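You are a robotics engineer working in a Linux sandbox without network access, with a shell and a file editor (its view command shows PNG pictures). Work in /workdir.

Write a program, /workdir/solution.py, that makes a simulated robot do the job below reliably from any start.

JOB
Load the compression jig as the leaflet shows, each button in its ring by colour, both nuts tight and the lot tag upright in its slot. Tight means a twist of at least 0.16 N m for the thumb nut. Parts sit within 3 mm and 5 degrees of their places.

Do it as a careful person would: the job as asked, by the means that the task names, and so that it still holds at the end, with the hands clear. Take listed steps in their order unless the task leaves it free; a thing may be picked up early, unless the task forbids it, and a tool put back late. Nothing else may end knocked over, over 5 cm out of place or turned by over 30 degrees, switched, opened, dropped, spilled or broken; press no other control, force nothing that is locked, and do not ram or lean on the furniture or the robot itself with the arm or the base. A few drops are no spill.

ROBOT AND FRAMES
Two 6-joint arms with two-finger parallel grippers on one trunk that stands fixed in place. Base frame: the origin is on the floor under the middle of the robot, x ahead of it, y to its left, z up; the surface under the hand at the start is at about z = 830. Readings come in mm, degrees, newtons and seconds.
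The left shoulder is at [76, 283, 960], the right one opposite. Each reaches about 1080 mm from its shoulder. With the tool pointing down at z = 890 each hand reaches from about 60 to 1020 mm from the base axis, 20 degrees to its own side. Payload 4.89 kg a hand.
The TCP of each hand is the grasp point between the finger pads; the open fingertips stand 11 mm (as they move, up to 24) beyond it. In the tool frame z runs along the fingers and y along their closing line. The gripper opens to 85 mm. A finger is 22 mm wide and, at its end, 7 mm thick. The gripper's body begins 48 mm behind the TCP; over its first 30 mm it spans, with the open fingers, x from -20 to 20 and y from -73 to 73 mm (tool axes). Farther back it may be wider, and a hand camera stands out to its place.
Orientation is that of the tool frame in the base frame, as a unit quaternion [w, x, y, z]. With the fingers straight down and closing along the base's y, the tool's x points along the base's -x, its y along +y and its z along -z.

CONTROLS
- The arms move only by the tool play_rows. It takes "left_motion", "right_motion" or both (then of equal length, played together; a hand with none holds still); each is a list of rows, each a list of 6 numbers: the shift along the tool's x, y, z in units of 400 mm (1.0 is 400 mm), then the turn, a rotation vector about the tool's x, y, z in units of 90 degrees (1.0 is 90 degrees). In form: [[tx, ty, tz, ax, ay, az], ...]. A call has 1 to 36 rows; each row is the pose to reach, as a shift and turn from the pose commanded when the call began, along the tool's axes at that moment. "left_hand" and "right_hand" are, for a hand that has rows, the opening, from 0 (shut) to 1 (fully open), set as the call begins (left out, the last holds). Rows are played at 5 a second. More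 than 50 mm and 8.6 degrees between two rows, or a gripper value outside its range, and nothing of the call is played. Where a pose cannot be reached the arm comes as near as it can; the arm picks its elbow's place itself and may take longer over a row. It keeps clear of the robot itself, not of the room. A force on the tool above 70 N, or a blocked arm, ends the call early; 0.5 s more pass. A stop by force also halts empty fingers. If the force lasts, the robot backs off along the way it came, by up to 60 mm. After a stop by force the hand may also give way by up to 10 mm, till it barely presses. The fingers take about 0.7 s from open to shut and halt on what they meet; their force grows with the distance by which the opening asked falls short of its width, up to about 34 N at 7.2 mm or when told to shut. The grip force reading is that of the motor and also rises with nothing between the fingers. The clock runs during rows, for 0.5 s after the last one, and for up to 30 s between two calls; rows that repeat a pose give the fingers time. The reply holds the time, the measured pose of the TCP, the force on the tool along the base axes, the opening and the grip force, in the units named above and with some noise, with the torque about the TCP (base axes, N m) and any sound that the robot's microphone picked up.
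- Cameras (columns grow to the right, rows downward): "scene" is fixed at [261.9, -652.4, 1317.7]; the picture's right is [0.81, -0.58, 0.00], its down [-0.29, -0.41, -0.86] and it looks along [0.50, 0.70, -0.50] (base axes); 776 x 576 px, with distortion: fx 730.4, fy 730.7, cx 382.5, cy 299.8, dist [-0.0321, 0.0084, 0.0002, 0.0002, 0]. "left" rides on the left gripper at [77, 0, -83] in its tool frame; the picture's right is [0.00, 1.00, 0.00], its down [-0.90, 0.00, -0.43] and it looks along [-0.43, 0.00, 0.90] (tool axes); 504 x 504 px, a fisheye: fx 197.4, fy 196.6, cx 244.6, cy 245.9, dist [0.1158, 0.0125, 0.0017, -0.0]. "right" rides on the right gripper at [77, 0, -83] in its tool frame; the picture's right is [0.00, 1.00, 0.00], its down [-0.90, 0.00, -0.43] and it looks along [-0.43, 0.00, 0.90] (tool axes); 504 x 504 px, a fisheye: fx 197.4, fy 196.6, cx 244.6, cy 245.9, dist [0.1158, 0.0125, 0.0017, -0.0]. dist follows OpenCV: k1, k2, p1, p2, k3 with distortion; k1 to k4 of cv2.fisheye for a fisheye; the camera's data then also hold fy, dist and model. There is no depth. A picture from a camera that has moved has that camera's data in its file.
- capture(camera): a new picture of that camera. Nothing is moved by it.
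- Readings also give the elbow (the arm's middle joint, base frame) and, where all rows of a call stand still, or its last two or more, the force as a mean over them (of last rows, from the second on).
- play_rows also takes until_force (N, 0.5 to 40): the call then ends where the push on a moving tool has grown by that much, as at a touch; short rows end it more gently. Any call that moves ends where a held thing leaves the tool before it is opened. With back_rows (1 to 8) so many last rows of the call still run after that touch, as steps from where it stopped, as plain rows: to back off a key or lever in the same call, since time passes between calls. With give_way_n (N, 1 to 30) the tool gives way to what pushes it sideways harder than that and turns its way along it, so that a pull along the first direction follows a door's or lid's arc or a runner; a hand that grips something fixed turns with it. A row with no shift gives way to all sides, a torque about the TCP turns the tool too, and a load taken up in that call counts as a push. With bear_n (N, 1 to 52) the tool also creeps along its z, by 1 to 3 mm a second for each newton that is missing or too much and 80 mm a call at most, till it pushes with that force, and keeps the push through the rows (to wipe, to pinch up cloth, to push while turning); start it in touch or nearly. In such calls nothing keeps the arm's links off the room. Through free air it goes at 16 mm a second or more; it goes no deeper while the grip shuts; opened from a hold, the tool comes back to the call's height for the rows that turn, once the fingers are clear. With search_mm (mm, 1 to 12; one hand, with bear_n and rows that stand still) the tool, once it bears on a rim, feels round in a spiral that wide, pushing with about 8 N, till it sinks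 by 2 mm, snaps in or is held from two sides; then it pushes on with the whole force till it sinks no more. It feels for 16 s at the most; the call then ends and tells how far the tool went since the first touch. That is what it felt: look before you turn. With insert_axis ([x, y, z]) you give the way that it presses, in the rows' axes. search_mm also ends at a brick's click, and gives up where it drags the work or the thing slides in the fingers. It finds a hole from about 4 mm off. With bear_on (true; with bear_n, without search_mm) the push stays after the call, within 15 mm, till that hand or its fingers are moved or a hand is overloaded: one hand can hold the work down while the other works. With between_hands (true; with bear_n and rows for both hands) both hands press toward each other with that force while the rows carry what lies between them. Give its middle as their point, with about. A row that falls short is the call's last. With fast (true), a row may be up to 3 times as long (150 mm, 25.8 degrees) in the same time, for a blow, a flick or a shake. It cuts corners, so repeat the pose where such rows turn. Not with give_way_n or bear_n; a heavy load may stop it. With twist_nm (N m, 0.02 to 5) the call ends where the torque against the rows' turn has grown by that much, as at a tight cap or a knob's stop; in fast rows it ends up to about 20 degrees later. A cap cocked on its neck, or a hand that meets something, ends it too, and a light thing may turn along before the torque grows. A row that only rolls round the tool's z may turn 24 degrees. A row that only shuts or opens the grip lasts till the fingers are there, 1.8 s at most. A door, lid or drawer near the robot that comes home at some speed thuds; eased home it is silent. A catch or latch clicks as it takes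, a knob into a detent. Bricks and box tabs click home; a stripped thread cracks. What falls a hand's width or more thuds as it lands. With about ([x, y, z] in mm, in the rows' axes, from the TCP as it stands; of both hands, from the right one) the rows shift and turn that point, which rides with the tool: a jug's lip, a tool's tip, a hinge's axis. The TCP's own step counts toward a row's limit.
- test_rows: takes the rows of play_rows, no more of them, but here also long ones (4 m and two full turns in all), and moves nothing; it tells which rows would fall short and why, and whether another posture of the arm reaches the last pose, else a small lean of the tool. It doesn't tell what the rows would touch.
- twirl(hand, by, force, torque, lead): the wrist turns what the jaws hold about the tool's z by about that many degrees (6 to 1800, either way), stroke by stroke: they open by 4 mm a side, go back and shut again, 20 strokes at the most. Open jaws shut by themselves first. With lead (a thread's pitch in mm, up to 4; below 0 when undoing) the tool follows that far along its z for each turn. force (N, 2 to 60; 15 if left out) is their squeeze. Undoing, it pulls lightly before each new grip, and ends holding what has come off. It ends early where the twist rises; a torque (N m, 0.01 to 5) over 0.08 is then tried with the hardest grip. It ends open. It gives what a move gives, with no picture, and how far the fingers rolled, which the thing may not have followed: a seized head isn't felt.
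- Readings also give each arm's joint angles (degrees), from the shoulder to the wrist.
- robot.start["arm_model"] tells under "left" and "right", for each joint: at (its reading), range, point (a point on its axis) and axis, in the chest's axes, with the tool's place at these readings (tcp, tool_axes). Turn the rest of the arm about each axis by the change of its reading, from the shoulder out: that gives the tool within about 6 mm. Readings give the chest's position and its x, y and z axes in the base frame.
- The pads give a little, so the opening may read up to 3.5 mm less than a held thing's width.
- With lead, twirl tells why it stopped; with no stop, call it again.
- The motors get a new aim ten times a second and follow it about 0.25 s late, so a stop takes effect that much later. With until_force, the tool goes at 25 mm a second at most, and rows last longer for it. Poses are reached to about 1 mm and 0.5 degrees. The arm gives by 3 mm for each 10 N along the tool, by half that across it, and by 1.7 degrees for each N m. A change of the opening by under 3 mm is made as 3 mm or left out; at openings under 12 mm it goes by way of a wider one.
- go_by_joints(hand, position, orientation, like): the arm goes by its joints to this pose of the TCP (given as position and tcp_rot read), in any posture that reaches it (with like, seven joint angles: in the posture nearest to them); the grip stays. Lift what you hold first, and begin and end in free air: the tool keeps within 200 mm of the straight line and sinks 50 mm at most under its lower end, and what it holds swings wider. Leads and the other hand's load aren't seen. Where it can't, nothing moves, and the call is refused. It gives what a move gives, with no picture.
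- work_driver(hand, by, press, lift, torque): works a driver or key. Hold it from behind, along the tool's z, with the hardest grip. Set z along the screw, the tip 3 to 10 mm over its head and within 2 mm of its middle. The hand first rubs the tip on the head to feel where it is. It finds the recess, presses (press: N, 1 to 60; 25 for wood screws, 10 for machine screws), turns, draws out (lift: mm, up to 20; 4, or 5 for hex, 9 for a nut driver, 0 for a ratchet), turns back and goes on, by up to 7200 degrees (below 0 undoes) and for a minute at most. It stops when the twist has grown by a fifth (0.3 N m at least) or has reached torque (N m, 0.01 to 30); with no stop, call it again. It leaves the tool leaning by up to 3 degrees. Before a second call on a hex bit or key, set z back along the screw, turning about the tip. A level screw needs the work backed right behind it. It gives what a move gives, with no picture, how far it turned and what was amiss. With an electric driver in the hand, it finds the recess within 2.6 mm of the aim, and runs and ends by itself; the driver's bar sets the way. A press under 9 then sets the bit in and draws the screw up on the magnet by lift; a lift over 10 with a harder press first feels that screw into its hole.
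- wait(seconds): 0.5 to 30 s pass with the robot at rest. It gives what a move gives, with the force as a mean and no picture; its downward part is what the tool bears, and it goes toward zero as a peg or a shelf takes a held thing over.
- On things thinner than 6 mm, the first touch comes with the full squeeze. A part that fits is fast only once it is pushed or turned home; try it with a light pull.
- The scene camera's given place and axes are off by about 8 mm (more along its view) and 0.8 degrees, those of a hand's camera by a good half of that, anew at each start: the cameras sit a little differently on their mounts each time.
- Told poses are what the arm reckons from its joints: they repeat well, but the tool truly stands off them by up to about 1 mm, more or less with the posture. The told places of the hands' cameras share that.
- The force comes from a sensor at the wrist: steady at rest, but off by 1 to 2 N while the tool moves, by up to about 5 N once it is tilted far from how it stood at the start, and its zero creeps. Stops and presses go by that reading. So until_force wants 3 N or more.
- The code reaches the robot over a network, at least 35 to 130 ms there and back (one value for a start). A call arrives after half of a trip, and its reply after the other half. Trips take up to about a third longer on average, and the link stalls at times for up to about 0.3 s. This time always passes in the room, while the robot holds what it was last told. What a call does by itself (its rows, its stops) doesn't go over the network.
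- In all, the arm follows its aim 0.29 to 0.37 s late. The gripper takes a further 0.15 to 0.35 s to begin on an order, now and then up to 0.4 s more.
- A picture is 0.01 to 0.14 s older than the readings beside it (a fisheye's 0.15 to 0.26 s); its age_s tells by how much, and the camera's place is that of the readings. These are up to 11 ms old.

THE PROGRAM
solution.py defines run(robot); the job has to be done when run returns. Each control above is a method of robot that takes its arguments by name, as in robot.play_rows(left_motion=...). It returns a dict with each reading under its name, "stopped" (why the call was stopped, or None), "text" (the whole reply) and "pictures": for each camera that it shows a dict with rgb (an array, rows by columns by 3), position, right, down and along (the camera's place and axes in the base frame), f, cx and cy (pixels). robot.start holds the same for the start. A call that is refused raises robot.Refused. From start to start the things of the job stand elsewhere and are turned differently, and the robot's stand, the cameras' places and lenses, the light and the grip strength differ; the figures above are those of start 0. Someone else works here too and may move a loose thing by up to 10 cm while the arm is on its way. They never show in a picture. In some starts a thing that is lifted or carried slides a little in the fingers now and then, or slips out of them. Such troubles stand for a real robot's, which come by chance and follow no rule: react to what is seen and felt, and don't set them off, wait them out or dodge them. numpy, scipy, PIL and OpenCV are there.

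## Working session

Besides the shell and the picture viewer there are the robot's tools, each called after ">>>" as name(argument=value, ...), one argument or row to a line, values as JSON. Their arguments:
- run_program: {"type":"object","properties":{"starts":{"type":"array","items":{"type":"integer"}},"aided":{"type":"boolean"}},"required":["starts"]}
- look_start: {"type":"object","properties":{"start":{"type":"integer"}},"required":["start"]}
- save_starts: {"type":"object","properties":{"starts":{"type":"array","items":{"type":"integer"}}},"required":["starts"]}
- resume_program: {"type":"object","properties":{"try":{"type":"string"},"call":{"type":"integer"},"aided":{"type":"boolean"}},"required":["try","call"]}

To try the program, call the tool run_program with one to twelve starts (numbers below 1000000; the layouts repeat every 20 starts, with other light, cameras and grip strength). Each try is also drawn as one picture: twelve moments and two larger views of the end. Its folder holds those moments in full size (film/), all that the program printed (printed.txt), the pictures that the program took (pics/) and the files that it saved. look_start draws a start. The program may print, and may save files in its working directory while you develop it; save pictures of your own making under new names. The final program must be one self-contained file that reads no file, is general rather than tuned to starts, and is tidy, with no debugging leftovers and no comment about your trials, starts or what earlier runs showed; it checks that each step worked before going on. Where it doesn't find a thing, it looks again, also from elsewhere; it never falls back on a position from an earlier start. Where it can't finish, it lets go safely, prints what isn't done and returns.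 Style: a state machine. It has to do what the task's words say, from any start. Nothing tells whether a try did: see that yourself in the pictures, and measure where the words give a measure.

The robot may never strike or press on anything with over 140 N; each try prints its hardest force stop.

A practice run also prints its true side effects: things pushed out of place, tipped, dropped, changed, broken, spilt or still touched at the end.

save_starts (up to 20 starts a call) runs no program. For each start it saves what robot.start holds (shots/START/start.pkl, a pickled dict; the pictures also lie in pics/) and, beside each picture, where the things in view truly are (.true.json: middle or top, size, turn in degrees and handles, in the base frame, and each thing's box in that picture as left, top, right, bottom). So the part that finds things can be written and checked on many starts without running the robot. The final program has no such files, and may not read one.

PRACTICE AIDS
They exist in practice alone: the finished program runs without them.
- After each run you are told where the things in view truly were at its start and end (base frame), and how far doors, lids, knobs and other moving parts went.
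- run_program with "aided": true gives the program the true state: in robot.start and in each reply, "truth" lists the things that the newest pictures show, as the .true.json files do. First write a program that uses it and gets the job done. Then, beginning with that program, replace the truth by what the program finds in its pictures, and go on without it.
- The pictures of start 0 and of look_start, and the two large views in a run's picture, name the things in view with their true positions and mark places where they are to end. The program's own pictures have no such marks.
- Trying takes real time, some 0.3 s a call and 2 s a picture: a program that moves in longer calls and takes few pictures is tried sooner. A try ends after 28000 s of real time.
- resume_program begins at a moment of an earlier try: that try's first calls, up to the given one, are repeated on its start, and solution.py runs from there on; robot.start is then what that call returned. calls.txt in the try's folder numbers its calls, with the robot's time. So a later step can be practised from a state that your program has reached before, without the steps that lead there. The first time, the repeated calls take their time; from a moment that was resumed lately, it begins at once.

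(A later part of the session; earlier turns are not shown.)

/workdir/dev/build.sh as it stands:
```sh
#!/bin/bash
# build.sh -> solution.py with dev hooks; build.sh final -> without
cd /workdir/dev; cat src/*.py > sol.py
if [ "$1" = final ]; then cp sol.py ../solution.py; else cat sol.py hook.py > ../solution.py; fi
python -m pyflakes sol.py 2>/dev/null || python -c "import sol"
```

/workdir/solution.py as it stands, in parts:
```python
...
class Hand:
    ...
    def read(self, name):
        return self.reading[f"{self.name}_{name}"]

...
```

```bash
cd /workdir && cat dev/src/f_bench.py dev/src/g_hand.py; cat dev/hook.py; cat dev/exp15.py; cat dev/tr.sh
```

```text
# --------------------------------------------------------------- the bench

class Bench:
    """What is known of the bench: the jig, the loose parts, and where there is room."""

    def __init__(self):
        self.views = []
        self.jig = None
        self.deck = BASE_TOP
        self.stock = []
        self.done = []
        self.tumbled = False
        self.front, self.back = 0.0, np.inf

    def complete(self, step):
        self.done.append(step)
        self.tumbled = False

    def forget(self, point, within=12):
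        self.stock = [part for part in self.stock if gap(part.middle, point) > within]

    def note(self, parts):
        """Take parts into the stock, unless they are seated or far from the work area."""
        seats = [(self.jig @ step.seat).p for step in self.done]
        for part in parts:
            self.forget(part.middle)
            seated = any(np.linalg.norm(part.pose.p - seat) < 6 for seat in seats)
            if not seated and self.front - 250 < part.middle[0] < self.back + 120:
                self.stock.append(part)

    def measure(self):
        """Take the depth of the work area from the parts that were clearly seen."""
        clear = [part for part in self.stock if part.score > 0.5 and part.level]
        places = [part.middle[0] for part in clear] + [self.jig.p[0]]
        self.front, self.back = min(places), max(places)
        self.stock, stock = [], self.stock
        self.note(stock)

    def floors_at(self, point):
        """The heights of what a part at this point may be lying on."""
        tops = [(Sighting(PLATEN, self.jig, 1), {self.deck, self.deck + BUTTON.height}),
                (Sighting(JIG, self.jig, 1), {BASE_TOP})]
        tops += [(part, {part.pose.p[2]}) for part in self.stock if part.kind is PLATEN]
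        floors = set()
        for top, heights in tops:
            if top.overlaps(point):
                floors |= heights
            if top.overlaps(point, -6):
                return sorted(floors)
        return sorted(floors | {BENCH, TRAY})

    def rests(self, kind, point):
        return resting_poses(kind, point, self.floors_at(point), self.tumbled)

    def on_jig(self, point, margin=0.0):
        return Sighting(JIG, self.jig, 1).overlaps(point, margin)

    def astray(self, part):
        """Whether a part is in the way on the jig, or may roll off."""
        return part.on_edge or part.score > 0.3 and self.on_jig(part.middle)

    def buttons(self, floor):
        """The steps of the buttons that have been set on this floor."""
        return [step for step in self.done if step.kind is BUTTON and abs(step.floor - floor) < 1]

    def tall_things(self):
        """Points that the upper parts of the fingers have to stay away from."""
        posts = list(self.jig.apply([(-POST_X, 0, 0), (POST_X, 0, 0)]))
        return posts + [part.middle for part in self.stock if part.kind is TAG]

    def clear_spots(self, kind, near):
        """Level poses on the bare bench with room for a part and the fingers, the nearest first."""
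        spacing = 3
        grid = level_grid(((self.front + self.back) / 2, 0), (self.back - self.front) / 2 + 200, 620,
                          BENCH, spacing)
        taken = cv2.blur(clutter(self.views, grid), (3, 3)) > 0.25
        for thing in self.stock + [Sighting(JIG, self.jig, 1)]:
            x, y, _ = np.moveaxis(abs(thing.pose.local(grid)), 2, 0)
            margin = 40 if thing.kind is JIG else 8
            taken |= (x < thing.kind.length / 2 + margin) & (y < thing.kind.width / 2 + margin)
        room = np.ones(((kind.length + 50) // spacing, (kind.width + 50) // spacing), np.uint8)
        free = cv2.dilate(taken.astype(np.uint8), room) == 0
        free &= (grid[..., 0] > self.jig.p[0] - 260) & (grid[..., 0] < self.back - 60) & (abs(grid[..., 1]) < 520)
        spots = sorted(grid[::3, ::3][free[::3, ::3]], key=lambda spot: gap(spot, near))
        return [Pose.level(*spot[:2], BENCH + kind.height, 90) for spot in spots]


# ------------------------------------------------------------------ grasps

LEANS = {TAG: (0, -12, 12, -24, 24, -34, 34, -42, 42), PLATEN: (0, -8, 8, -15, 15, -22, 22)}
FACE_TO_FACE = 80  # the tilt of both tools as they pass an upturned nut; level wrists would lock


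def grasp_pose(part, yaw, aside=0.0, lean=0.0):
    """The tool's pose that has the fingers at their depth on either side of a part."""
    kind = part.kind
    on_bench = (part.level or part.on_edge) and part.middle[2] - resting_height(kind, part.pose.tilt) < BENCH + 7
    lowest = (BENCH if on_bench or kind is FALLEN_TAG else TRAY) + 1.0
    lowest += FINGER_WIDTH / 2 * np.sin(np.radians(abs(lean)))
    tips = max(part.middle[2] + kind.rim / 2 - kind.depth, lowest)
    tool = Pose.downward(*(part.middle + aside * heading(yaw))[:2], tips, yaw)
    return tool @ Pose(R=turn((0, lean, 0))) @ Pose((0, 0, -finger_reach(kind.width)))


def plain_hold(kind):
    """The pose in the tool's frame of an upright part that is taken from straight above."""
    return Pose.downward(0, 0, finger_reach(kind.width) - kind.depth)


def grasp_opening(kind):
    return kind.width + 14


def both_ways(yaw):
    """The yaws along this line that the wrist can take with the camera not at the back."""
    yaw = wrap(yaw, 180)
    return [way for way in (yaw, yaw - np.copysign(180, yaw)) if abs(way) < YAW_LIMIT]


def grasp_cost(part, grasp, views, tall_things):
    """How much seems to be in the way of the fingers."""
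    inner, outer = part.kind.width / 2 + 5, grasp_opening(part.kind) / 2 + 11
    pad = level_grid((0, (inner + outer) / 2), FINGER_WIDTH / 2 + 1, (outer - inner) / 2, 0, 2)
    under_tool = Pose.level(*grasp.p[:2], part.middle[2] - 2, grasp.yaw)
    cost = np.mean(clutter(views, under_tool.apply(np.vstack([pad, -pad]))) ** 2)
    for x, y, _ in under_tool.local(tall_things):
        cost += abs(x) < 22 and 8 < abs(y) < 75
    return cost + 0.01 * abs(grasp.yaw) / 90 + 0.004 * gap(grasp.p, part.middle)


def grasps(part, views, tall_things):
    """The ways to take a part, the best first."""
    if part.kind is FALLEN_TAG:
        return [grasp_pose(part, yaw, aside) for aside in (0, 7, -7, 14, -14) for yaw in both_ways(part.pose.yaw)]
    if not part.kind.round:
        return [grasp_pose(part, yaw, lean=lean) for lean in LEANS[part.kind] for yaw in both_ways(part.pose.yaw)]
    if not part.level:
        x, y, _ = part.pose.R[:, 2]
        across = np.degrees(np.arctan2(y, x))
        return [grasp_pose(part, yaw, aside) for swing, aside in ((0, 0), (15, 0), (-15, 0), (0, 4), (0, -4))
                for yaw in both_ways(across + swing)]
    asides = (0,) if part.kind is NUT else (0, -3, 3)
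    lean = 2 * (90 - FACE_TO_FACE) * part.upturned
    options = [grasp_pose(part, yaw, aside, lean) for yaw in range(-90, 91, 10) for aside in asides]
    return sorted(options, key=lambda grasp: grasp_cost(part, grasp, views, tall_things))


def in_tool(tool, part, level=False):
    """A part's pose in the tool's frame; a round part takes the tool's yaw."""
    R = part.pose.R
    if part.kind.round:
        axis = UP if level else R[:, 2]
        along = unit(np.cross(tool.R[:, 1], axis))
        R = np.c_[along, np.cross(axis, along), axis]
    return tool.inverse() @ Pose(part.pose.p, R)


def locate_held(view, kind, expected):
    """A held part that may have slid down or turned between the pads; expected is in the tool's frame.

    A button's turn is left out: its plain outline doesn't tell it, and it drops flat anyway.
    """
    tool = view.tool
    pivot = Pose((0, 0, finger_reach(kind.width) - kind.depth / 2))
    slides = np.arange(-2, kind.depth, 0.5)
    guesses = []
    for angle in (0,) if kind is BUTTON else range(-40, 41, 8) if kind.round else range(-12, 13, 3):
        pose = tool @ pivot @ Pose(R=turn((0, angle, 0))) @ pivot.inverse() @ expected
        scores = view.match(kind.outline, pose, -np.outer(slides, UP)) - 0.01 * abs(slides) - 0.005 * abs(angle)
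        guesses.append((scores.max(), pose.shifted(-slides[scores.argmax()] * UP)))
    guess = max(guesses, key=lambda option: option[0])[1]
    swing = 0.01 if kind is BUTTON else 2
    play = (0.2, 0.2, 0.5, swing, swing, 0.01) if kind.round else (LOOSE, LOOSE, 2, swing, swing, swing)
    pose = align([view], kind.outline, guess, play, (2, 1.5, 1.5))
    return Sighting(kind, pose, fit_score(view, kind, pose))


# ------------------------------------------------------------------- hands

class Setback(Exception):
    """A step has not gone as planned."""


OVERHEAD = BENCH + 136
LOOKOUT = BENCH + 210
ROW_LIMIT = 36
TOUCH = 4.0

# The arm: both long links stretched, the wrist's sideways offset, its link, and the tool.
ARM_SPAN, WRIST_ASIDE, WRIST_LINK, TOOL_LENGTH = 817.0, 127.0, 100.0, 242.0


class Hand:
    """One arm with its gripper and its camera."""

    def __init__(self, robot, name):
        self.robot = robot
        self.name = name
        self.side = 1 if name == "left" else -1
        self.reading = robot.start
        self.shoulder = np.add(robot.start["chest position"], robot.start["arm_model"][name]["point"][0])
        self.eye = Eye(self.pose, robot.start["pictures"][name])

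    def read(self, name):
        return self.reading[f"{self.name}_{name}"]

    @property
    def pose(self):
        w, x, y, z = self.read("tcp_rot")
        return Pose(self.read("position"), Rotation.from_quat([x, y, z, w]).as_matrix())

    @property
    def opening(self):
        return float(self.read("grip_width"))

    def grips(self, kind):
        """Whether such a part may be between the fingers, if perhaps askew."""
        return self.opening > max(1, kind.width - 8)

    def holds(self, kind):
        """Whether the fingers stand as far apart as such a part is wide."""
        return self.grips(kind) and -3.5 < self.opening - kind.width < 2.5

    def spare_reach(self, pose):
        """By how much the arm could stretch farther than this pose needs."""
        wrist = pose.apply((0, 0, -TOOL_LENGTH)) - self.shoulder
        outward = unit(wrist * (1, 1, 0))
        link = unit(np.array([-pose.R[2, 2], pose.R[:, 2] @ outward]))
        ahead = np.sqrt(max(gap(wrist, (0, 0)) ** 2 - WRIST_ASIDE ** 2, 0))
        return ARM_SPAN - np.linalg.norm((ahead, wrist[2]) - WRIST_LINK * link)

    def reaches(self, pose):
        return self.spare_reach(pose) > 6

    def nearest(self, pose):
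        """The pose, leaning outward and then drawn back as far as it is out of reach."""
        outward = unit((pose.p - self.shoulder) * (1, 1, 0))
        while not self.reaches(pose):
            lean = np.cross(outward, UP) * (pose.tilt < 40)
            pose = pose.nudged(np.r_[-outward, lean])
        return pose

    def play(self, poses, opening=None, **options):
        """Run through the poses; gives whether a touch that was asked for ended that."""
        steps = [self.pose.inverse() @ pose for pose in poses]
        options[f"{self.name}_motion"] = [
            [*(step.p / 400), *(Rotation.from_matrix(step.R).as_rotvec(degrees=True) / 90)] for step in steps]
        if opening is not None:
            options[f"{self.name}_hand"] = float(np.clip(opening / 85, 0, 1))
        self.reading = self.robot.play_rows(**options)
        stopped = self.reading["stopped"]
        if stopped and "as was asked" not in stopped and "search_mm" not in options:
            raise Setback(stopped)
        return bool(stopped)

    def move(self, goal, opening=None, settle=1, **options):
        """Go straight to the goal, easing in and out."""
        start = self.pose
        twist = start.twist_to(goal)
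        count = int(1.5 * max(np.linalg.norm(twist[:3]) / 45, np.linalg.norm(twist[3:]) / 8.2)) + 1
        if count + settle > ROW_LIMIT:
            return (self.move(start.nudged(twist / 2), opening, 0, **options)
                    or self.move(goal, None, settle, **options))
        shares = np.arange(1, count + 1) / count
        poses = [start.nudged(twist * s * s * (3 - 2 * s)) for s in shares]
        return self.play(poses + [goal] * settle, opening, **options)

    def feel(self, goal, settle=1):
        """Go slowly to the goal; gives whether a touch came first."""
        return self.move(goal, settle=settle, until_force=TOUCH)

    def rise(self, z):
        if self.pose.p[2] < z - 2:
            self.move(self.nearest(self.pose.at_height(z)), settle=0)

    def travel(self, goal, opening=None, settle=3):
        """Rise to the goal's height or the clear one, and go across to the goal."""
        self.rise(min(goal.p[2], OVERHEAD))
        if abs(goal.yaw - self.pose.yaw) > 150:
            self.move(Pose.downward(*(self.pose.p + goal.p) / 2, (self.pose.yaw + goal.yaw) / 2), settle=0)
        self.move(self.nearest(goal), opening, settle)

    def park(self):
        home = Pose.downward(430, 400 * self.side, LOOKOUT + 40)
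        if gap(self.pose.p, home.p) > 10:
            self.travel(home, settle=0)

    def grip(self, opening):
        self.play([self.pose] * 3, opening)

    def press(self, force, **options):
        """Push straight down until nothing gives, then take the push off."""
        rows = 2 if "search_mm" in options else 30
        self.play([self.pose] * rows, bear_n=force, insert_axis=list(-UP @ self.pose.R), **options)
        if "search_mm" not in options:
            self.move(self.pose.shifted(0.25 * force * UP))

    def pinch(self):
        """Shut the fingers with their tips on the surface."""
        self.play([self.pose] * 8, bear_n=3)
        self.play([self.pose] * 6, 0, bear_n=3)

    def catch_thread(self):
        """Press the held nut onto its post and turn it; gives whether it then resists a pull."""
        self.play([self.pose] * 8, bear_n=5, give_way_n=2)
        self.play([self.pose @ Pose.level(0, 0, 0, angle) for angle in (15, 30, 45, 60)], bear_n=5)
        resting = self.pose
        self.move(resting.shifted(6 * UP), settle=2, until_force=8)
        caught = self.pose.p[2] < resting.p[2] + 2
        if caught:
            self.play([self.pose] * 8, bear_n=5, give_way_n=2)
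        return caught

    def twirl(self, by):
        """Turn the nut between the fingers, on or off; gives whether it has come tight, or off."""
        self.reading = self.robot.twirl(hand=self.name, by=by, force=20, torque=NUT_TORQUE * (1 + (by < 0)),
                                        lead=float(np.copysign(THREAD_PITCH, by)))
        return ("torque asked for" if by > 0 else "come off") in (self.reading["stopped"] or "")

    def look(self):
        picture = self.robot.capture(camera=self.name)["pictures"][self.name]
        return View(self.eye, picture, self.pose.p, self.opening)

    def look_from(self, point, z, yaw, opening=85):
        self.travel(Pose.downward(point[0], point[1], z, yaw), opening)
        return self.look()

    def look_around(self, point, yaws=(-50, 50)):
        """Close views of a point from several sides, the nearest side first."""
        ordered = sorted(yaws, reverse=self.pose.yaw > np.mean(yaws))
        return [self.look_from(point, OVERHEAD, yaw) for yaw in ordered]


@dataclass
class Plan:
    """A hand, its grasp for a part, and whether that grasp leads on to the seat."""
    hand: Hand
    grasp: Pose
    direct: bool




# ===== dev hooks =====
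import pickle as _pk, time as _tm, traceback as _tb
np.set_printoptions(precision=1,suppress=True,linewidth=200)
_CAP=1100; _LOG=[]; _F=open('trace.txt','w'); _S={'state':'','job':None,'truth':None}
def _p(*a): print(*a,file=_F,flush=True)
class _Robot:
    def __init__(s,r): s.r=r; s.start=r.start; s.Refused=r.Refused; s.n=0
    def __getattr__(s,name):
        def call(**k):
            if s.n>=_CAP or _tm.process_time()>1500: raise SystemExit('dev cap reached')
            out=getattr(s.r,name)(**k); s.n+=1
            if name=='capture': _S['pic']=out['pictures'][k['camera']]; _S['truth']=out.get('truth')
            else:
                h=k.get('hand') or ('left' if 'left_motion' in k else 'right'); st=out['stopped'] or ''
                _p('   %d %s %s'%(s.n,name[:5],h[0]),np.array(out[h+'_position']),'w',out[h+'_grip_width'],'F',np.array(out[h+'_contact_force']),{a:b for a,b in k.items() if a in('bear_n','search_mm','until_force')} or '',out.get('fingers rolled',''),'TOUCH' if 'as was asked' in st else st[:200])
            return out
        return call
_look=Hand.look
def _look2(self):
    v=_look(self); j=_S['job']; v.n=len(_LOG)
    _LOG.append(dict(hand=self.name,pic={k:x for k,x in _S['pic'].items() if k!='rgb'},p=self.pose.p,opening=self.opening,state=_S['state'],step=j.steps.index(j.step) if j.step else -1,truth=_S['truth'],call=j.robot.n,
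        held=None if j.held is None else (j.held.p.copy(),j.held.R.copy()),kind=j.part and j.part.kind.name))
    return v
Hand.look=_look2
def _f(s): return 'None' if s is None else '%s %s %s tilt %.0f yaw %.1f s %.2f'%(s.kind.name,s.colour or '',s.middle,s.pose.tilt,s.pose.yaw,s.score)
def _wrap(name):
    f=getattr(Job,name)
    def g(self):
        _S['state']=name; _p('== %s [%s] view %d cpu %.0f'%(name.upper(),self.step,len(_LOG),_tm.process_time()))
        try: return f(self)
        except Setback as e: _p('!! SETBACK',e); raise
        finally:
            if name in('survey','search'):
                if self.bench.jig: _p('  jig',self.bench.jig.p,'%.2f'%self.bench.jig.yaw)
                for s in self.bench.stock: _p('  stock',_f(s))
            if name=='find' and self.step.kind is PLATEN: _p('  part',_f(self.part))
            if name in('pick','carry') and self.held is not None: _p('  held',self.held.p,'tilt %.1f'%self.held.tilt)
    setattr(Job,name,g)
for _s in State:
    if _s is not State.DONE: _wrap(_s.name.lower())
def _trace(name):
    f=globals()[name]
    def g(*a,**k):
        r=f(*a,**k)
        if _S['state'] not in('survey','search'): _p('    %s ->'%name,_f(r))
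        return r
    globals()[name]=g
for _n in('identify_round','identify_tag','locate_held','locate_seated'): _trace(_n)
_jip=Job.track_jig
def _jip2(self,views):
    j=self.bench.jig; sp=support(views,LOADED_JIG.outline,j,within=1.5); r=_jip(self,views)
    _p('    jig %s %.2f'%(r,sp),self.bench.jig.p[:2],'%.2f'%self.bench.jig.yaw,'truth',[(t['centre'],t['tilt']) for t in _S['truth'] or [] if gap(t['centre'],views[0].tool.p)<25 and t['centre'][2]>POST_TOP]); return r
Job.track_jig=_jip2
def run(robot):
    j=Job(_Robot(robot)); _S['job']=j
    try: j.run()
    finally:
        _p('END cpu %.0f'%_tm.process_time())
        _pk.dump(dict(log=_LOG,eyes={h.name:[(m.p,m.R) for m in(h.eye.told_mount,h.eye.mount)] for h in j.hands},jig=j.bench.jig and (j.bench.jig.p,j.bench.jig.R)),open('log.pkl','wb'))

# dev: drop parts at chosen moments
import os as _os
_DROPS={
 63:{0:('fit',30),2:('fit',55),5:('fit',25),7:('fit',45),12:('fit',20)},
 64:{1:('fit',62),3:('carry',.85),6:('carry',.95),11:('fit',30),13:('carry',.9)},
 65:{0:('carry',.9),4:('fit',25),8:('fit',45),12:('carry',.97),14:('fit',30)},
 68:{1:('fit',20),5:('carry',.5),9:('carry',.9),13:('fit',14),14:('carry',.9)},
 69:{2:('carry',.5),5:('fit',50),6:('fit',42),10:('fit',15),12:('carry',.5)},
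}.get(int(_os.getcwd().split('start')[-1]),{})
_dropped=set()
def _drop(name):
    f=getattr(Job,name)
    def g(self):
        k=self.steps.index(self.step)
        if k in _DROPS and _DROPS[k][0]==name and k not in _dropped:
            _dropped.add(k); h=self.hand; goal=self.seating(h,self.held); a=_DROPS[k][1]
            _p('== DROP [%s] %s %s'%(self.step,name,a))
            top=goal.at_height(self.carrying_height())
            if name=='fit': h.move(top); h.move(goal.at_height(min(goal.p[2]+a,top.p[2])),settle=0)
            else: h.move(h.pose.nudged(h.pose.twist_to(top)*a),settle=0)
            h.grip(self.part.kind.width+5); h.grip(0)
            raise Setback('dropped on purpose')
        return f(self)
    setattr(Job,name,g)
_drop('carry'); _drop('fit')
#!/bin/bash
# tr.sh run : compact trace
for d in /workdir/runs/$1*; do echo "### $(basename $d) calls $(grep -c . $d/calls.txt) $(tail -1 $d/trace.txt | cut -c1-40)"; grep "^==\|^!!" $d/trace.txt | awk '/^!!/{printf "{%s} ", substr($0,12,70); next} $2=="NEXT"{printf "| "; next} {printf "%s ", substr($2,1,1) tolower(substr($2,2,2))} END{print ""}' | sed 's/Fin Pic Car Fit Che/ok/g; s/Fin Pic Car Fit Tig Che/ok/g'; grep -v "^$" $d/printed.txt | grep "Not done\|sit right\|giving\|Error\|line \|While" | tail -6 | cut -c1-150; done
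```

```bash
cd /workdir && cp -r dev/src dev/src_054 && dev/build.sh && cat dev/exp15.py >> solution.py && python -c "import ast;ast.parse(open('solution.py').read())"
```

```text
(no output)
```

>>> run_program(
  starts=[63,64,68,82,87,90],
  aided=true,
)

```text
start 63: the program ran to its end; ended at 1177 s after 392 calls; force stops 0; side effects: none; picture: runs/055_start63/film.png
truly, at the start (base frame, mm): compression jig middle [715.0, 61.0, 865.0], turned -13.0 degrees; steel spacer middle [570.0, 194.0, 835.0], turned 132.0 degrees; steel spacer middle [649.0, 217.0, 843.0], turned -133.0 degrees; test button middle [773.0, 329.0, 844.0], turned 163.0 degrees; test button middle [704.0, 317.0, 844.0], turned -100.0 degrees; test button middle [609.0, 390.0, 836.0], turned 112.0 degrees; platen middle [720.0, -151.0, 850.0], turned -92.0 degrees; steel spacer middle [575.0, 254.0, 835.0], turned 94.0 degrees; steel spacer middle [675.0, 435.0, 835.0], turned -18.0 degrees; test button middle [732.0, 197.0, 844.0], turned -176.0 degrees; test button middle [824.0, 184.0, 844.0], turned 31.0 degrees; test button middle [887.0, 363.0, 836.0], turned -179.0 degrees; platen middle [808.0, -155.0, 850.0], turned -92.0 degrees; lot tag middle [811.0, -280.0, 859.0], turned -2.0 degrees; thumb nut middle [556.0, -210.0, 838.0], turned -155.0 degrees; thumb nut middle [617.0, -293.0, 838.0], turned -84.0 degrees
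truly, at the end (base frame, mm): compression jig middle [715.0, 61.0, 865.0], turned -13.0 degrees; steel spacer middle [651.0, 75.0, 873.0], turned 163.0 degrees; platen middle [715.0, 62.0, 885.0], turned 167.0 degrees; steel spacer middle [780.0, 46.0, 873.0], turned 47.0 degrees; steel spacer middle [651.0, 76.0, 853.0], turned -4.0 degrees; test button middle [681.0, 69.0, 875.0], turned -98.0 degrees; test button middle [715.0, 61.0, 875.0], turned -12.0 degrees; test button middle [751.0, 52.0, 875.0], turned 158.0 degrees; platen middle [715.0, 61.0, 864.0], turned 167.0 degrees; lot tag middle [645.0, 29.0, 869.0], turned -12.0 degrees; thumb nut middle [651.0, 75.0, 898.0], turned 159.0 degrees; thumb nut middle [779.0, 46.0, 898.0], turned -119.0 degrees; parts board middle [740.0, 290.0, 834.0], turned -90.0 degrees
spacer at -66 mm, 0 mm over the base: dropped on purpose
pink button at -36 mm, 0 mm over the base: dropped on purpose
platen at +0 mm, 12 mm over the base: dropped on purpose
spacer at +66 mm, 20 mm over the base: dropped on purpose
thumb nut at -66 mm, 41 mm over the base: dropped on purpose
thumb nut at -66 mm, 41 mm over the base: it does not sit right

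start 64: the program ran to its end; ended at 1554 s after 531 calls; force stops 0; side effects: none; picture: runs/055_start64/film.png
truly, at the start (base frame, mm): compression jig middle [628.0, 16.0, 865.0], turned -170.0 degrees; steel spacer middle [559.0, 387.0, 835.0], turned 63.0 degrees; steel spacer middle [611.0, 303.0, 843.0], turned -98.0 degrees; test button middle [737.0, 270.0, 841.0], turned 27.0 degrees; test button middle [587.0, 202.0, 844.0], turned 92.0 degrees; test button middle [726.0, 432.0, 836.0], turned -140.0 degrees; platen middle [604.0, -180.0, 850.0], turned -90.0 degrees; steel spacer middle [772.0, 183.0, 835.0], turned -26.0 degrees; steel spacer middle [377.0, 153.0, 835.0], turned -170.0 degrees; test button middle [677.0, 127.0, 843.0], turned 83.0 degrees; test button middle [726.0, 177.0, 844.0], turned 73.0 degrees; test button middle [736.0, 339.0, 841.0], turned 45.0 degrees; platen middle [692.0, -180.0, 850.0], turned -90.0 degrees; lot tag middle [700.0, -305.0, 859.0], turned 0.0 degrees; thumb nut middle [520.0, -392.0, 838.0], turned 87.0 degrees; thumb nut middle [584.0, -395.0, 838.0], turned -65.0 degrees
truly, at the end (base frame, mm): compression jig middle [628.0, 16.0, 865.0], turned -170.0 degrees; steel spacer middle [564.0, 5.0, 873.0], turned 74.0 degrees; steel spacer middle [563.0, 4.0, 853.0], turned -114.0 degrees; test button middle [663.0, 22.0, 854.0], turned -6.0 degrees; test button middle [628.0, 15.0, 854.0], turned 162.0 degrees; test button middle [593.0, 10.0, 854.0], turned 180.0 degrees; platen middle [628.0, 17.0, 864.0], turned 10.0 degrees; steel spacer middle [693.0, 28.0, 853.0], turned -36.0 degrees; steel spacer middle [693.0, 27.0, 873.0], turned -153.0 degrees; test button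 middle [664.0, 23.0, 875.0], turned 138.0 degrees; test button middle [628.0, 16.0, 875.0], turned 144.0 degrees; test button middle [593.0, 10.0, 875.0], turned 30.0 degrees; platen middle [628.0, 16.0, 885.0], turned 10.0 degrees; lot tag middle [680.0, 72.0, 869.0], turned 10.0 degrees; thumb nut middle [693.0, 28.0, 898.0], turned 68.0 degrees; thumb nut middle [563.0, 4.0, 898.0], turned -47.0 degrees
spacer at +66 mm, 0 mm over the base: dropped on purpose
white button at +0 mm, 0 mm over the base: dropped on purpose
white button at +0 mm, 0 mm over the base: it does not sit right
spacer at -66 mm, 20 mm over the base: dropped on purpose
spacer at -66 mm, 20 mm over the base: it does not sit right
platen at +0 mm, 33 mm over the base: dropped on purpose
thumb nut at +66 mm, 41 mm over the base: dropped on purpose
thumb nut at +66 mm, 41 mm over the base: it does not sit right

start 68: the program ran to its end; ended at 1502 s after 568 calls; force stops 0; side effects: none; picture: runs/055_start68/film.png
truly, at the start (base frame, mm): compression jig middle [708.0, 97.0, 865.0], turned 57.0 degrees; steel spacer middle [868.0, 100.0, 835.0], turned -38.0 degrees; steel spacer middle [532.0, 207.0, 835.0], turned 30.0 degrees; test button middle [843.0, 382.0, 844.0], turned -99.0 degrees; test button middle [770.0, 363.0, 844.0], turned -90.0 degrees; test button middle [804.0, 520.0, 836.0], turned 172.0 degrees; platen middle [738.0, -175.0, 850.0], turned -89.0 degrees; steel spacer middle [725.0, 420.0, 843.0], turned -107.0 degrees; steel spacer middle [475.0, 335.0, 835.0], turned -17.0 degrees; test button middle [770.0, 298.0, 844.0], turned -90.0 degrees; test button middle [843.0, 211.0, 836.0], turned -63.0 degrees; test button middle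 [818.0, 445.0, 844.0], turned -100.0 degrees; platen middle [826.0, -174.0, 850.0], turned -89.0 degrees; lot tag middle [836.0, -299.0, 859.0], turned 1.0 degrees; thumb nut middle [538.0, -209.0, 838.0], turned 92.0 degrees; thumb nut middle [718.0, -306.0, 846.0], turned -123.0 degrees
truly, at the end (base frame, mm): compression jig middle [708.0, 97.0, 865.0], turned 57.0 degrees; steel spacer middle [673.0, 41.0, 873.0], turned -11.0 degrees; steel spacer middle [743.0, 153.0, 873.0], turned 38.0 degrees; test button middle [688.0, 67.0, 854.0], turned -131.0 degrees; test button middle [708.0, 97.0, 854.0], turned -53.0 degrees; test button middle [727.0, 128.0, 854.0], turned -131.0 degrees; platen middle [708.0, 97.0, 864.0], turned 57.0 degrees; steel spacer middle [672.0, 41.0, 853.0], turned -32.0 degrees; steel spacer middle [743.0, 153.0, 853.0], turned 67.0 degrees; test button middle [689.0, 67.0, 875.0], turned -43.0 degrees; test button middle [708.0, 97.0, 875.0], turned 78.0 degrees; test button middle [726.0, 127.0, 875.0], turned -113.0 degrees; platen middle [707.0, 97.0, 885.0], turned 57.0 degrees; lot tag middle [836.0, -299.0, 859.0], turned 1.0 degrees; thumb nut middle [672.0, 41.0, 898.0], turned 43.0 degrees; thumb nut middle [743.0, 153.0, 905.0], turned -77.0 degrees
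spacer at -66 mm, 0 mm over the base: the part is not between the fingers
spacer at +66 mm, 0 mm over the base: dropped on purpose
platen at +0 mm, 12 mm over the base: dropped on purpose
yellow button at +0 mm, 20 mm over the base: dropped on purpose
yellow button at +0 mm, 20 mm over the base: it does not sit right
thumb nut at +66 mm, 41 mm over the base: dropped on purpose
thumb nut at +66 mm, 41 mm over the base: the part is stuck on the jig
thumb nut at +66 mm, 41 mm over the base: giving up at SEARCH
Not done: thumb nut at +66 mm, 41 mm over the base
Not done: lot tag at -62 mm, 0 mm over the base

start 82: the program ran to its end; ended at 1321 s after 435 calls; force stops 0; side effects: none; picture: runs/055_start82/film.png
truly, at the start (base frame, mm): compression jig middle [828.0, 187.0, 865.0], turned 171.0 degrees; steel spacer middle [591.0, 283.0, 835.0], turned 141.0 degrees; steel spacer middle [699.0, 469.0, 843.0], turned 144.0 degrees; test button middle [936.0, 434.0, 836.0], turned -107.0 degrees; test button middle [779.0, 408.0, 844.0], turned 61.0 degrees; test button middle [635.0, 486.0, 836.0], turned -96.0 degrees; platen middle [773.0, -62.0, 850.0], turned -97.0 degrees; steel spacer middle [606.0, 108.0, 835.0], turned -97.0 degrees; steel spacer middle [631.0, 48.0, 835.0], turned 75.0 degrees; test button middle [798.0, 325.0, 844.0], turned -90.0 degrees; test button middle [867.0, 352.0, 844.0], turned 5.0 degrees; test button middle [857.0, 574.0, 836.0], turned 105.0 degrees; platen middle [861.0, -72.0, 850.0], turned -97.0 degrees; lot tag middle [854.0, -197.0, 859.0], turned -7.0 degrees; thumb nut middle [722.0, -252.0, 838.0], turned -95.0 degrees; thumb nut middle [816.0, -303.0, 838.0], turned -174.0 degrees
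truly, at the end (base frame, mm): compression jig middle [828.0, 187.0, 865.0], turned 171.0 degrees; steel spacer middle [763.0, 197.0, 873.0], turned -39.0 degrees; test button middle [863.0, 182.0, 854.0], turned -145.0 degrees; test button middle [828.0, 187.0, 854.0], turned 52.0 degrees; test button middle [794.0, 193.0, 854.0], turned -133.0 degrees; platen middle [829.0, 187.0, 864.0], turned 171.0 degrees; steel spacer middle [762.0, 197.0, 853.0], turned -155.0 degrees; test button middle [863.0, 182.0, 875.0], turned -99.0 degrees; test button middle [828.0, 187.0, 875.0], turned -3.0 degrees; test button middle [793.0, 192.0, 875.0], turned 115.0 degrees; platen middle [829.0, 187.0, 885.0], turned -9.0 degrees; lot tag middle [896.0, 224.0, 869.0], turned -8.0 degrees; thumb nut middle [893.0, 177.0, 898.0], turned -155.0 degrees; thumb nut middle [763.0, 197.0, 898.0], turned 135.0 degrees; parts board middle [790.0, 390.0, 834.0], turned -90.0 degrees
spacer at +66 mm, 20 mm over the base: stopped in row 13 (left hand): the held thing left the tool; the commanded pose is now the measured one
spacer at +66 mm, 20 mm over the base: it does not sit right
spacer at +66 mm, 20 mm over the base: stopped in row 7 (left hand): the held thing left the tool; the commanded pose is now the measured one

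start 87: the program ran to its end; ended at 1739 s after 636 calls; force stops 0; side effects: none; picture: runs/055_start87/film.png
truly, at the start (base frame, mm): compression jig middle [780.0, 50.0, 865.0], turned -90.0 degrees; steel spacer middle [779.0, 449.0, 835.0], turned -89.0 degrees; steel spacer middle [891.0, 126.0, 835.0], turned 168.0 degrees; test button middle [854.0, 290.0, 844.0], turned -90.0 degrees; test button middle [745.0, 255.0, 844.0], turned -32.0 degrees; test button middle [749.0, 332.0, 844.0], turned 89.0 degrees; platen middle [783.0, -164.0, 850.0], turned -91.0 degrees; steel spacer middle [690.0, 295.0, 840.0], turned -90.0 degrees; steel spacer middle [654.0, 314.0, 835.0], turned -174.0 degrees; test button middle [718.0, 187.0, 844.0], turned 146.0 degrees; test button middle [845.0, 203.0, 844.0], turned -24.0 degrees; test button middle [940.0, 335.0, 836.0], turned 15.0 degrees; platen middle [871.0, -165.0, 850.0], turned -91.0 degrees; lot tag middle [877.0, -290.0, 859.0], turned -1.0 degrees; thumb nut middle [679.0, -297.0, 838.0], turned -145.0 degrees; thumb nut middle [770.0, -404.0, 838.0], turned 65.0 degrees
truly, at the end (base frame, mm): compression jig middle [780.0, 50.0, 865.0], turned -90.0 degrees; steel spacer middle [780.0, 116.0, 853.0], turned 1.0 degrees; steel spacer middle [780.0, 116.0, 873.0], turned -140.0 degrees; test button middle [780.0, 51.0, 854.0], turned 58.0 degrees; test button middle [781.0, 14.0, 854.0], turned 169.0 degrees; platen middle [781.0, 50.0, 864.0], turned -90.0 degrees; steel spacer middle [780.0, -16.0, 873.0], turned -6.0 degrees; steel spacer middle [780.0, -16.0, 853.0], turned -104.0 degrees; test button middle [780.0, 86.0, 875.0], turned -124.0 degrees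; test button middle [780.0, 50.0, 875.0], turned 155.0 degrees; test button middle [779.0, 14.0, 875.0], turned 76.0 degrees; platen middle [780.0, 50.0, 885.0], turned -90.0 degrees; lot tag middle [734.0, 113.0, 869.0], turned 90.0 degrees; thumb nut middle [780.0, -16.0, 898.0], turned 174.0 degrees; thumb nut middle [780.0, 116.0, 898.0], turned 94.0 degrees; parts board middle [790.0, 290.0, 834.0], turned -90.0 degrees
spacer at +66 mm, 20 mm over the base: the part stops -7 mm over its seat and 0 mm beside it
spacer at +66 mm, 20 mm over the base: the part stops -7 mm over its seat and 1 mm beside it

start 90: the program ran to its end; ended at 1276 s after 416 calls; force stops 0; side effects: none; picture: runs/055_start90/film.png
truly, at the start (base frame, mm): compression jig middle [780.0, 100.0, 865.0], turned -90.0 degrees; steel spacer middle [844.0, 234.0, 843.0], turned -99.0 degrees; steel spacer middle [873.0, 48.0, 835.0], turned -77.0 degrees; test button middle [864.0, 350.0, 844.0], turned -179.0 degrees; test button middle [751.0, 395.0, 844.0], turned 75.0 degrees; test button middle [688.0, 442.0, 841.0], turned 148.0 degrees; platen middle [722.0, -117.0, 850.0], turned -92.0 degrees; steel spacer middle [700.0, 207.0, 835.0], turned 2.0 degrees; steel spacer middle [624.0, 102.0, 835.0], turned 44.0 degrees; test button middle [799.0, 224.0, 842.0], turned 30.0 degrees; test button middle [892.0, 275.0, 842.0], turned 49.0 degrees; test button middle [858.0, 483.0, 836.0], turned -153.0 degrees; platen middle [810.0, -121.0, 850.0], turned -92.0 degrees; lot tag middle [813.0, -246.0, 859.0], turned -2.0 degrees; thumb nut middle [591.0, -263.0, 838.0], turned -63.0 degrees; thumb nut middle [873.0, -326.0, 838.0], turned 123.0 degrees
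truly, at the end (base frame, mm): compression jig middle [780.0, 100.0, 865.0], turned -90.0 degrees; platen middle [780.0, 100.0, 864.0], turned 90.0 degrees; steel spacer middle [780.0, 166.0, 873.0], turned -148.0 degrees; steel spacer middle [780.0, 165.0, 853.0], turned -46.0 degrees; platen middle [781.0, 100.0, 885.0], turned -90.0 degrees; lot tag middle [734.0, 161.0, 869.0], turned 90.0 degrees; thumb nut middle [780.0, 166.0, 898.0], turned -103.0 degrees; thumb nut middle [780.0, 34.0, 898.0], turned 111.0 degrees; parts board middle [790.0, 340.0, 834.0], turned -90.0 degrees
```

```bash
cd /workdir; dev/tr.sh 055; grep -n "spacer at +66 mm, 20" runs/055_start87/trace.txt | head -40
```

```text
### 055_start63 calls 392 END cpu 97
Sur | Fin Pic Car Dro Rec Che | Fin Pic Car Fit | Fin Pic Car Dro Rec Che | ok | ok | Fin Pic Car Dro Rec Che | Fin Pic Set Fin Pic Car Fit | Fin Pic Car Dro Rec Che | ok | ok | ok | ok | Fin Pic Car Dro Rec Che Reg Tig Che | ok | ok | Fin 
thumb nut at -66 mm, 41 mm over the base: it does not sit right
### 055_start64 calls 531 END cpu 207
Sur | Fin Pic Car Fit | Fin Pic Set Fin Pic Car Dro Rec Che | Fin Pic Set ok | Fin Pic Dro Rec Che | Fin Fin Sea | ok | Fin ok | ok | Fin Pic Dro Rec Che Sea | Fin Pic Car Fit | Fin Pic Car Fit | Fin Pic Set ok | ok | Fin Pic Set ok | Fin Pic Car Dro Rec Che | ok | Fin Pic Dro Rec Che Sea | Fin Pic Set ok | ok | Fin 
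white button at +0 mm, 0 mm over the base: it does not sit right
spacer at -66 mm, 20 mm over the base: it does not sit right
thumb nut at +66 mm, 41 mm over the base: it does not sit right
### 055_start68 calls 568 END cpu 292
Sur | Fin Pic {the part is not between the fingers} Rec Sea | Fin Pic Car Fit | Fin Pic Car Dro Rec Che | ok | ok | ok | Fin Pic Dro Rec Sea | ok | Fin Pic Car Fit | Fin Pic Car Fit | ok | Fin Pic Dro Rec Che | ok | ok | ok | ok | Fin Pic Set Fin Pic Car Dro Rec {the part is stuck on the jig} Rec Fin Sea | Fin Fin Sea | Fin Fin Fin Sea | Fin Fin Sea | Fin Fin Fin Sea | Fin Fin Fin Sea | Fin Fin Fin Fin 
yellow button at +0 mm, 20 mm over the base: it does not sit right
thumb nut at +66 mm, 41 mm over the base: giving up at SEARCH
Not done: thumb nut at +66 mm, 41 mm over the base
Not done: lot tag at -62 mm, 0 mm over the base
### 055_start82 calls 435 END cpu 169
Sur | Fin Pic Car Fit | Fin Pic Car Fit | ok | ok | ok | ok | Fin Pic Car Fit | Fin Pic Car {stopped in row 13 (left hand): the held thing left the tool; the comma} Rec Che Sea | Fin Pic Set {stopped in row 7 (left hand): the held thing left the tool; the comman} Rec Sea | Fin Pic Car Fit | ok | ok | ok | ok | Fin Pic Set ok | Fin Pic Set ok | ok | Fin 
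spacer at +66 mm, 20 mm over the base: it does not sit right
### 055_start87 calls 636 END cpu 526
Sur | Fin Pic Car Fit | Fin Pic Car Fit | ok | Fin Fin Sea | Fin Sea | Fin Sea | ok | ok | ok | Fin Pic Car Fit | Fin Pic Set Fin Pic Car Fit {the part stops -7 mm over its seat and 0 mm beside it} Rec Car Fit {the part stops -7 mm over its seat and 1 mm beside it} Rec Set Fin Pic Car Fit | Fin Sea | ok | ok | ok | ok | Fin Pic Set ok | ok | ok | Fin 
### 055_start90 calls 416 END cpu 115
Sur | Fin Pic Car Fit | Fin Pic Car Fit | ok | ok | Fin Pic Set ok | ok | Fin Pic Car Fit | Fin Pic Car Fit | Fin Pic Set ok | Fin Pic Set ok | ok | ok | ok | ok | ok | Fin 
372:== FIND [spacer at +66 mm, 20 mm over the base] view 137 cpu 425
378:== PICK [spacer at +66 mm, 20 mm over the base] view 141 cpu 425
384:== SET_ASIDE [spacer at +66 mm, 20 mm over the base] view 141 cpu 425
389:== FIND [spacer at +66 mm, 20 mm over the base] view 141 cpu 426
393:== PICK [spacer at +66 mm, 20 mm over the base] view 143 cpu 426
399:== CARRY [spacer at +66 mm, 20 mm over the base] view 143 cpu 426
404:== FIT [spacer at +66 mm, 20 mm over the base] view 144 cpu 426
411:== RECOVER [spacer at +66 mm, 20 mm over the base] view 144 cpu 426
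415:== CARRY [spacer at +66 mm, 20 mm over the base] view 144 cpu 426
420:== FIT [spacer at +66 mm, 20 mm over the base] view 145 cpu 427
427:== RECOVER [spacer at +66 mm, 20 mm over the base] view 145 cpu 427
431:== SET_ASIDE [spacer at +66 mm, 20 mm over the base] view 145 cpu 427
436:== FIND [spacer at +66 mm, 20 mm over the base] view 145 cpu 427
441:== PICK [spacer at +66 mm, 20 mm over the base] view 147 cpu 427
447:== CARRY [spacer at +66 mm, 20 mm over the base] view 147 cpu 427
452:== FIT [spacer at +66 mm, 20 mm over the base] view 148 cpu 427
460:== NEXT [spacer at +66 mm, 20 mm over the base] view 148 cpu 427
```

```bash
cd /workdir && sed -n 372,462p runs/055_start87/trace.txt | cut -c1-220
```

```text
== FIND [spacer at +66 mm, 20 mm over the base] view 137 cpu 425
   351 play_ l [689.9 294.5 966.5] w 85.3 F [ 0.6 -0.6 -0.7]   
   353 play_ l [690.9 295.1 965.9] w 85.3 F [ 0.2 -0.3  0.4]   
   355 play_ l [691.  295.  965.9] w 85.3 F [ 0.2 -0.9 -0.7]   
   357 play_ l [690.9 294.6 966.6] w 85.3 F [ 0.1 -0.3  0.4]   
    identify_round -> spacer  [690.1 294.9 838.5] tilt 37 yaw -0.1 s 0.53
== PICK [spacer at +66 mm, 20 mm over the base] view 141 cpu 425
   359 play_ l [690.2 294.6 965.9] w 33.6 F [ 0.2 -0.2 -0.4]   
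   360 play_ l [690.1 294.9 862.8] w 33.6 F [-0.1 -0.5 -0.1] {'until_force': 4.0}  
   361 play_ l [690.  294.8 862.8] w 20.0 F [ 0.5 -0.3  0.1]   
   362 play_ l [690.3 295.3 947.1] w 20.0 F [-0.2 -0.2 -1. ]   
  held [ 2.8  0.  20.5] tilt 36.8
== SET_ASIDE [spacer at +66 mm, 20 mm over the base] view 141 cpu 425
   363 play_ l [651.6 208.6 947.3] w 20.0 F [ 0.  -0.2 -0.1]   
   364 play_ l [652.8 207.7 856.9] w 20.0 F [-0.8 -0.3  0.6] {'until_force': 4.0}  TOUCH
   365 play_ l [652.6 207.9 857.6] w 30.8 F [-0.4 -0.3  0.2]   
   366 play_ l [652.1 208.  966.5] w 30.8 F [-0.4 -0.2  0. ]   
== FIND [spacer at +66 mm, 20 mm over the base] view 141 cpu 426
   367 play_ l [641.8 207.3 965.7] w 84.8 F [ 0.7 -0.8  0. ]   
   369 play_ l [641.9 207.9 965.9] w 84.8 F [ 0.2 -0.3  0.5]   
    identify_round -> spacer  [642.4 207.7 834.5] tilt 0 yaw 0.9 s 0.81
== PICK [spacer at +66 mm, 20 mm over the base] view 143 cpu 426
   371 play_ l [642.  207.9 965.9] w 33.6 F [0.2 0.1 0.1]   
   372 play_ l [642.7 208.3 855.1] w 33.6 F [ 0.  -0.5 -0.2] {'until_force': 4.0}  
   373 play_ l [642.7 208.2 855.2] w 19.2 F [-0.1 -0.2 -0.2]   
   374 play_ l [642.2 208.1 942.5] w 19.2 F [ 0.9  0.  -1. ]   
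  held [-0.3  0.  15.9] tilt 0.3
== CARRY [spacer at +66 mm, 20 mm over the base] view 143 cpu 426
   375 play_ l [779.6 -17.1 943.3] w 19.2 F [-0.4  0.2  0. ]   
    locate_held -> spacer  [779.4 -16.9 916.4] tilt 2 yaw 89.7 s 0.21
    jig True 0.95 [779.9  49.9] -90.10 truth [([780.0, -16.0, 923.0], 0)]
  held [ 0.   0.2 22.3] tilt 0.0
== FIT [spacer at +66 mm, 20 mm over the base] view 144 cpu 426
   377 play_ l [779.6 -15.7 949.1] w 19.2 F [ 0.2 -0.1 -0.3]   
   378 play_ l [780.1 -15.8 925. ] w 19.2 F [-1.2 -1.8  0.2] {'until_force': 4.0}  TOUCH
   379 play_ l [779.8 -16.4 892.7] w 19.2 F [-0.7 -1.5  7.9] {'bear_n': 8}  
   380 play_ l [779.9 -16.4 892.7] w 19.2 F [-0.9 -1.3  6.1]   
   381 play_ l [779.7 -16.4 892.7] w 19.2 F [ 0.8 -2.9  7.6] {'until_force': 4.0}  
!! SETBACK the part stops -7 mm over its seat and 0 mm beside it
== RECOVER [spacer at +66 mm, 20 mm over the base] view 144 cpu 426
   382 play_ l [779.6 -16.4 892.7] w 19.2 F [ 0.2 -2.7  7.5]   
   383 play_ l [780.  -16.6 945.1] w 19.2 F [ 0.2 -0.2 -0.7] {'until_force': 10}  
   384 play_ l [780.1 -16.3 948. ] w 19.2 F [ 0.1 -0.5 -1.1]   
== CARRY [spacer at +66 mm, 20 mm over the base] view 144 cpu 426
   385 play_ l [779.8 -16.4 949.1] w 19.2 F [-0.3 -1.2 -1. ]   
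    locate_held -> spacer  [779.7 -16.4 921.9] tilt 1 yaw 89.7 s 0.23
    jig True 1.00 [779.9  49.9] -90.10 truth [([780.0, -15.0, 929.0], 1)]
  held [ 0.2  0.3 22.5] tilt 0.5
== FIT [spacer at +66 mm, 20 mm over the base] view 145 cpu 427
   387 play_ l [780.7 -15.7 949.2] w 19.2 F [-0.4 -0.8 -0.8]   
   388 play_ l [779.9 -15.6 926.2] w 19.2 F [ 0.3  0.  -0.2] {'until_force': 4.0}  TOUCH
   389 play_ l [780.2 -16.9 892.9] w 19.2 F [-0.8 -0.5  8.8] {'bear_n': 8}  
   390 play_ l [780.  -16.8 893. ] w 19.2 F [ 1.4 -1.7  5.5]   
   391 play_ l [780.2 -16.9 892.9] w 19.2 F [-0.5 -0.9  6.9] {'until_force': 4.0}  
!! SETBACK the part stops -7 mm over its seat and 1 mm beside it
== RECOVER [spacer at +66 mm, 20 mm over the base] view 145 cpu 427
   392 play_ l [780.3 -17.  892.9] w 19.2 F [-0.1 -0.8  6.9]   
   393 play_ l [779.9 -16.4 944.4] w 19.2 F [ 0.6 -0.5 -0.6] {'until_force': 10}  
   394 play_ l [779.9 -16.5 948.6] w 19.2 F [ 0.  -0.5 -0.9]   
== SET_ASIDE [spacer at +66 mm, 20 mm over the base] view 145 cpu 427
   395 play_ l [650.6 -18.  949. ] w 19.2 F [ 0.3 -0.7 -0.1]   
   396 play_ l [650.4 -17.2 855.1] w 19.2 F [ 0.2 -0.3  0.1] {'until_force': 4.0}  TOUCH
   397 play_ l [650.4 -17.3 855.1] w 30.8 F [ 0.  -0.5  0.1]   
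   398 play_ l [650.3 -17.1 966.3] w 30.8 F [-0.4 -0.2 -1.3]   
== FIND [spacer at +66 mm, 20 mm over the base] view 145 cpu 427
   399 play_ l [ 429.9  399.5 1079.5] w 30.8 F [ 0.4 -1.4 -0.6]   
   400 play_ r [650.7 -17.  965. ] w 85.3 F [-0.5 -0.7  0.3]   
   402 play_ r [650.5 -17.  965.6] w 85.3 F [-0.5 -0.6  0.3]   
    identify_round -> spacer  [651.1 -17.  834.3] tilt 0 yaw -1.7 s 0.80
== PICK [spacer at +66 mm, 20 mm over the base] view 147 cpu 427
   404 play_ r [651.4 -17.5 967.1] w 34.4 F [-0.3 -0.5  0.3]   
   405 play_ r [651.3 -16.9 854.5] w 34.4 F [-0.7 -0.4  0.4] {'until_force': 4.0}  
   406 play_ r [651.2 -16.9 854.5] w 20.0 F [-0.8 -0.6  0.5]   
   407 play_ r [650.8 -16.8 941.7] w 20.0 F [-0.6 -0.4 -0.6]   
  held [ 0.2  0.  15.5] tilt 0.2
== CARRY [spacer at +66 mm, 20 mm over the base] view 147 cpu 427
   408 play_ r [780.6 -15.9 941.4] w 20.0 F [-0.7 -0.3 -0.1]   
    locate_held -> spacer  [780.1 -15.7 921. ] tilt 3 yaw 90.2 s 0.41
    jig True 0.95 [779.9  49.9] -90.10 truth [([781.0, -16.0, 922.0], 1)]
  held [ 0.2  0.4 15.7] tilt 0.6
== FIT [spacer at +66 mm, 20 mm over the base] view 148 cpu 427
   410 play_ r [780.7 -16.  942.3] w 20.0 F [-0.9 -0.5  0. ]   
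   411 play_ r [780.4 -15.5 923.3] w 20.0 F [-0.3 -0.5 -0.1] {'until_force': 4.0}  TOUCH
   412 play_ r [780.2 -15.8 892.1] w 20.0 F [-1.9 -1.4  7.8] {'bear_n': 8}  
   413 play_ r [780.2 -15.8 892.1] w 20.0 F [-1.9 -1.3  6.3]   
   414 play_ r [780.4 -15.8 892.1] w 20.0 F [-0.6 -0.9  2.8] {'until_force': 4.0}  TOUCH
   415 play_ r [780.4 -15.8 892.1] w 30.8 F [-0.9 -0.6  0.2]   
   416 play_ r [780.  -15.7 966. ] w 30.8 F [-0.9 -0.6  0. ]   
== NEXT [spacer at +66 mm, 20 mm over the base] view 148 cpu 427
== FIND [red button at -36 mm, 20 mm over the base] view 148 cpu 427
== SEARCH [red button at -36 mm, 20 mm over the base] view 148 cpu 427
```

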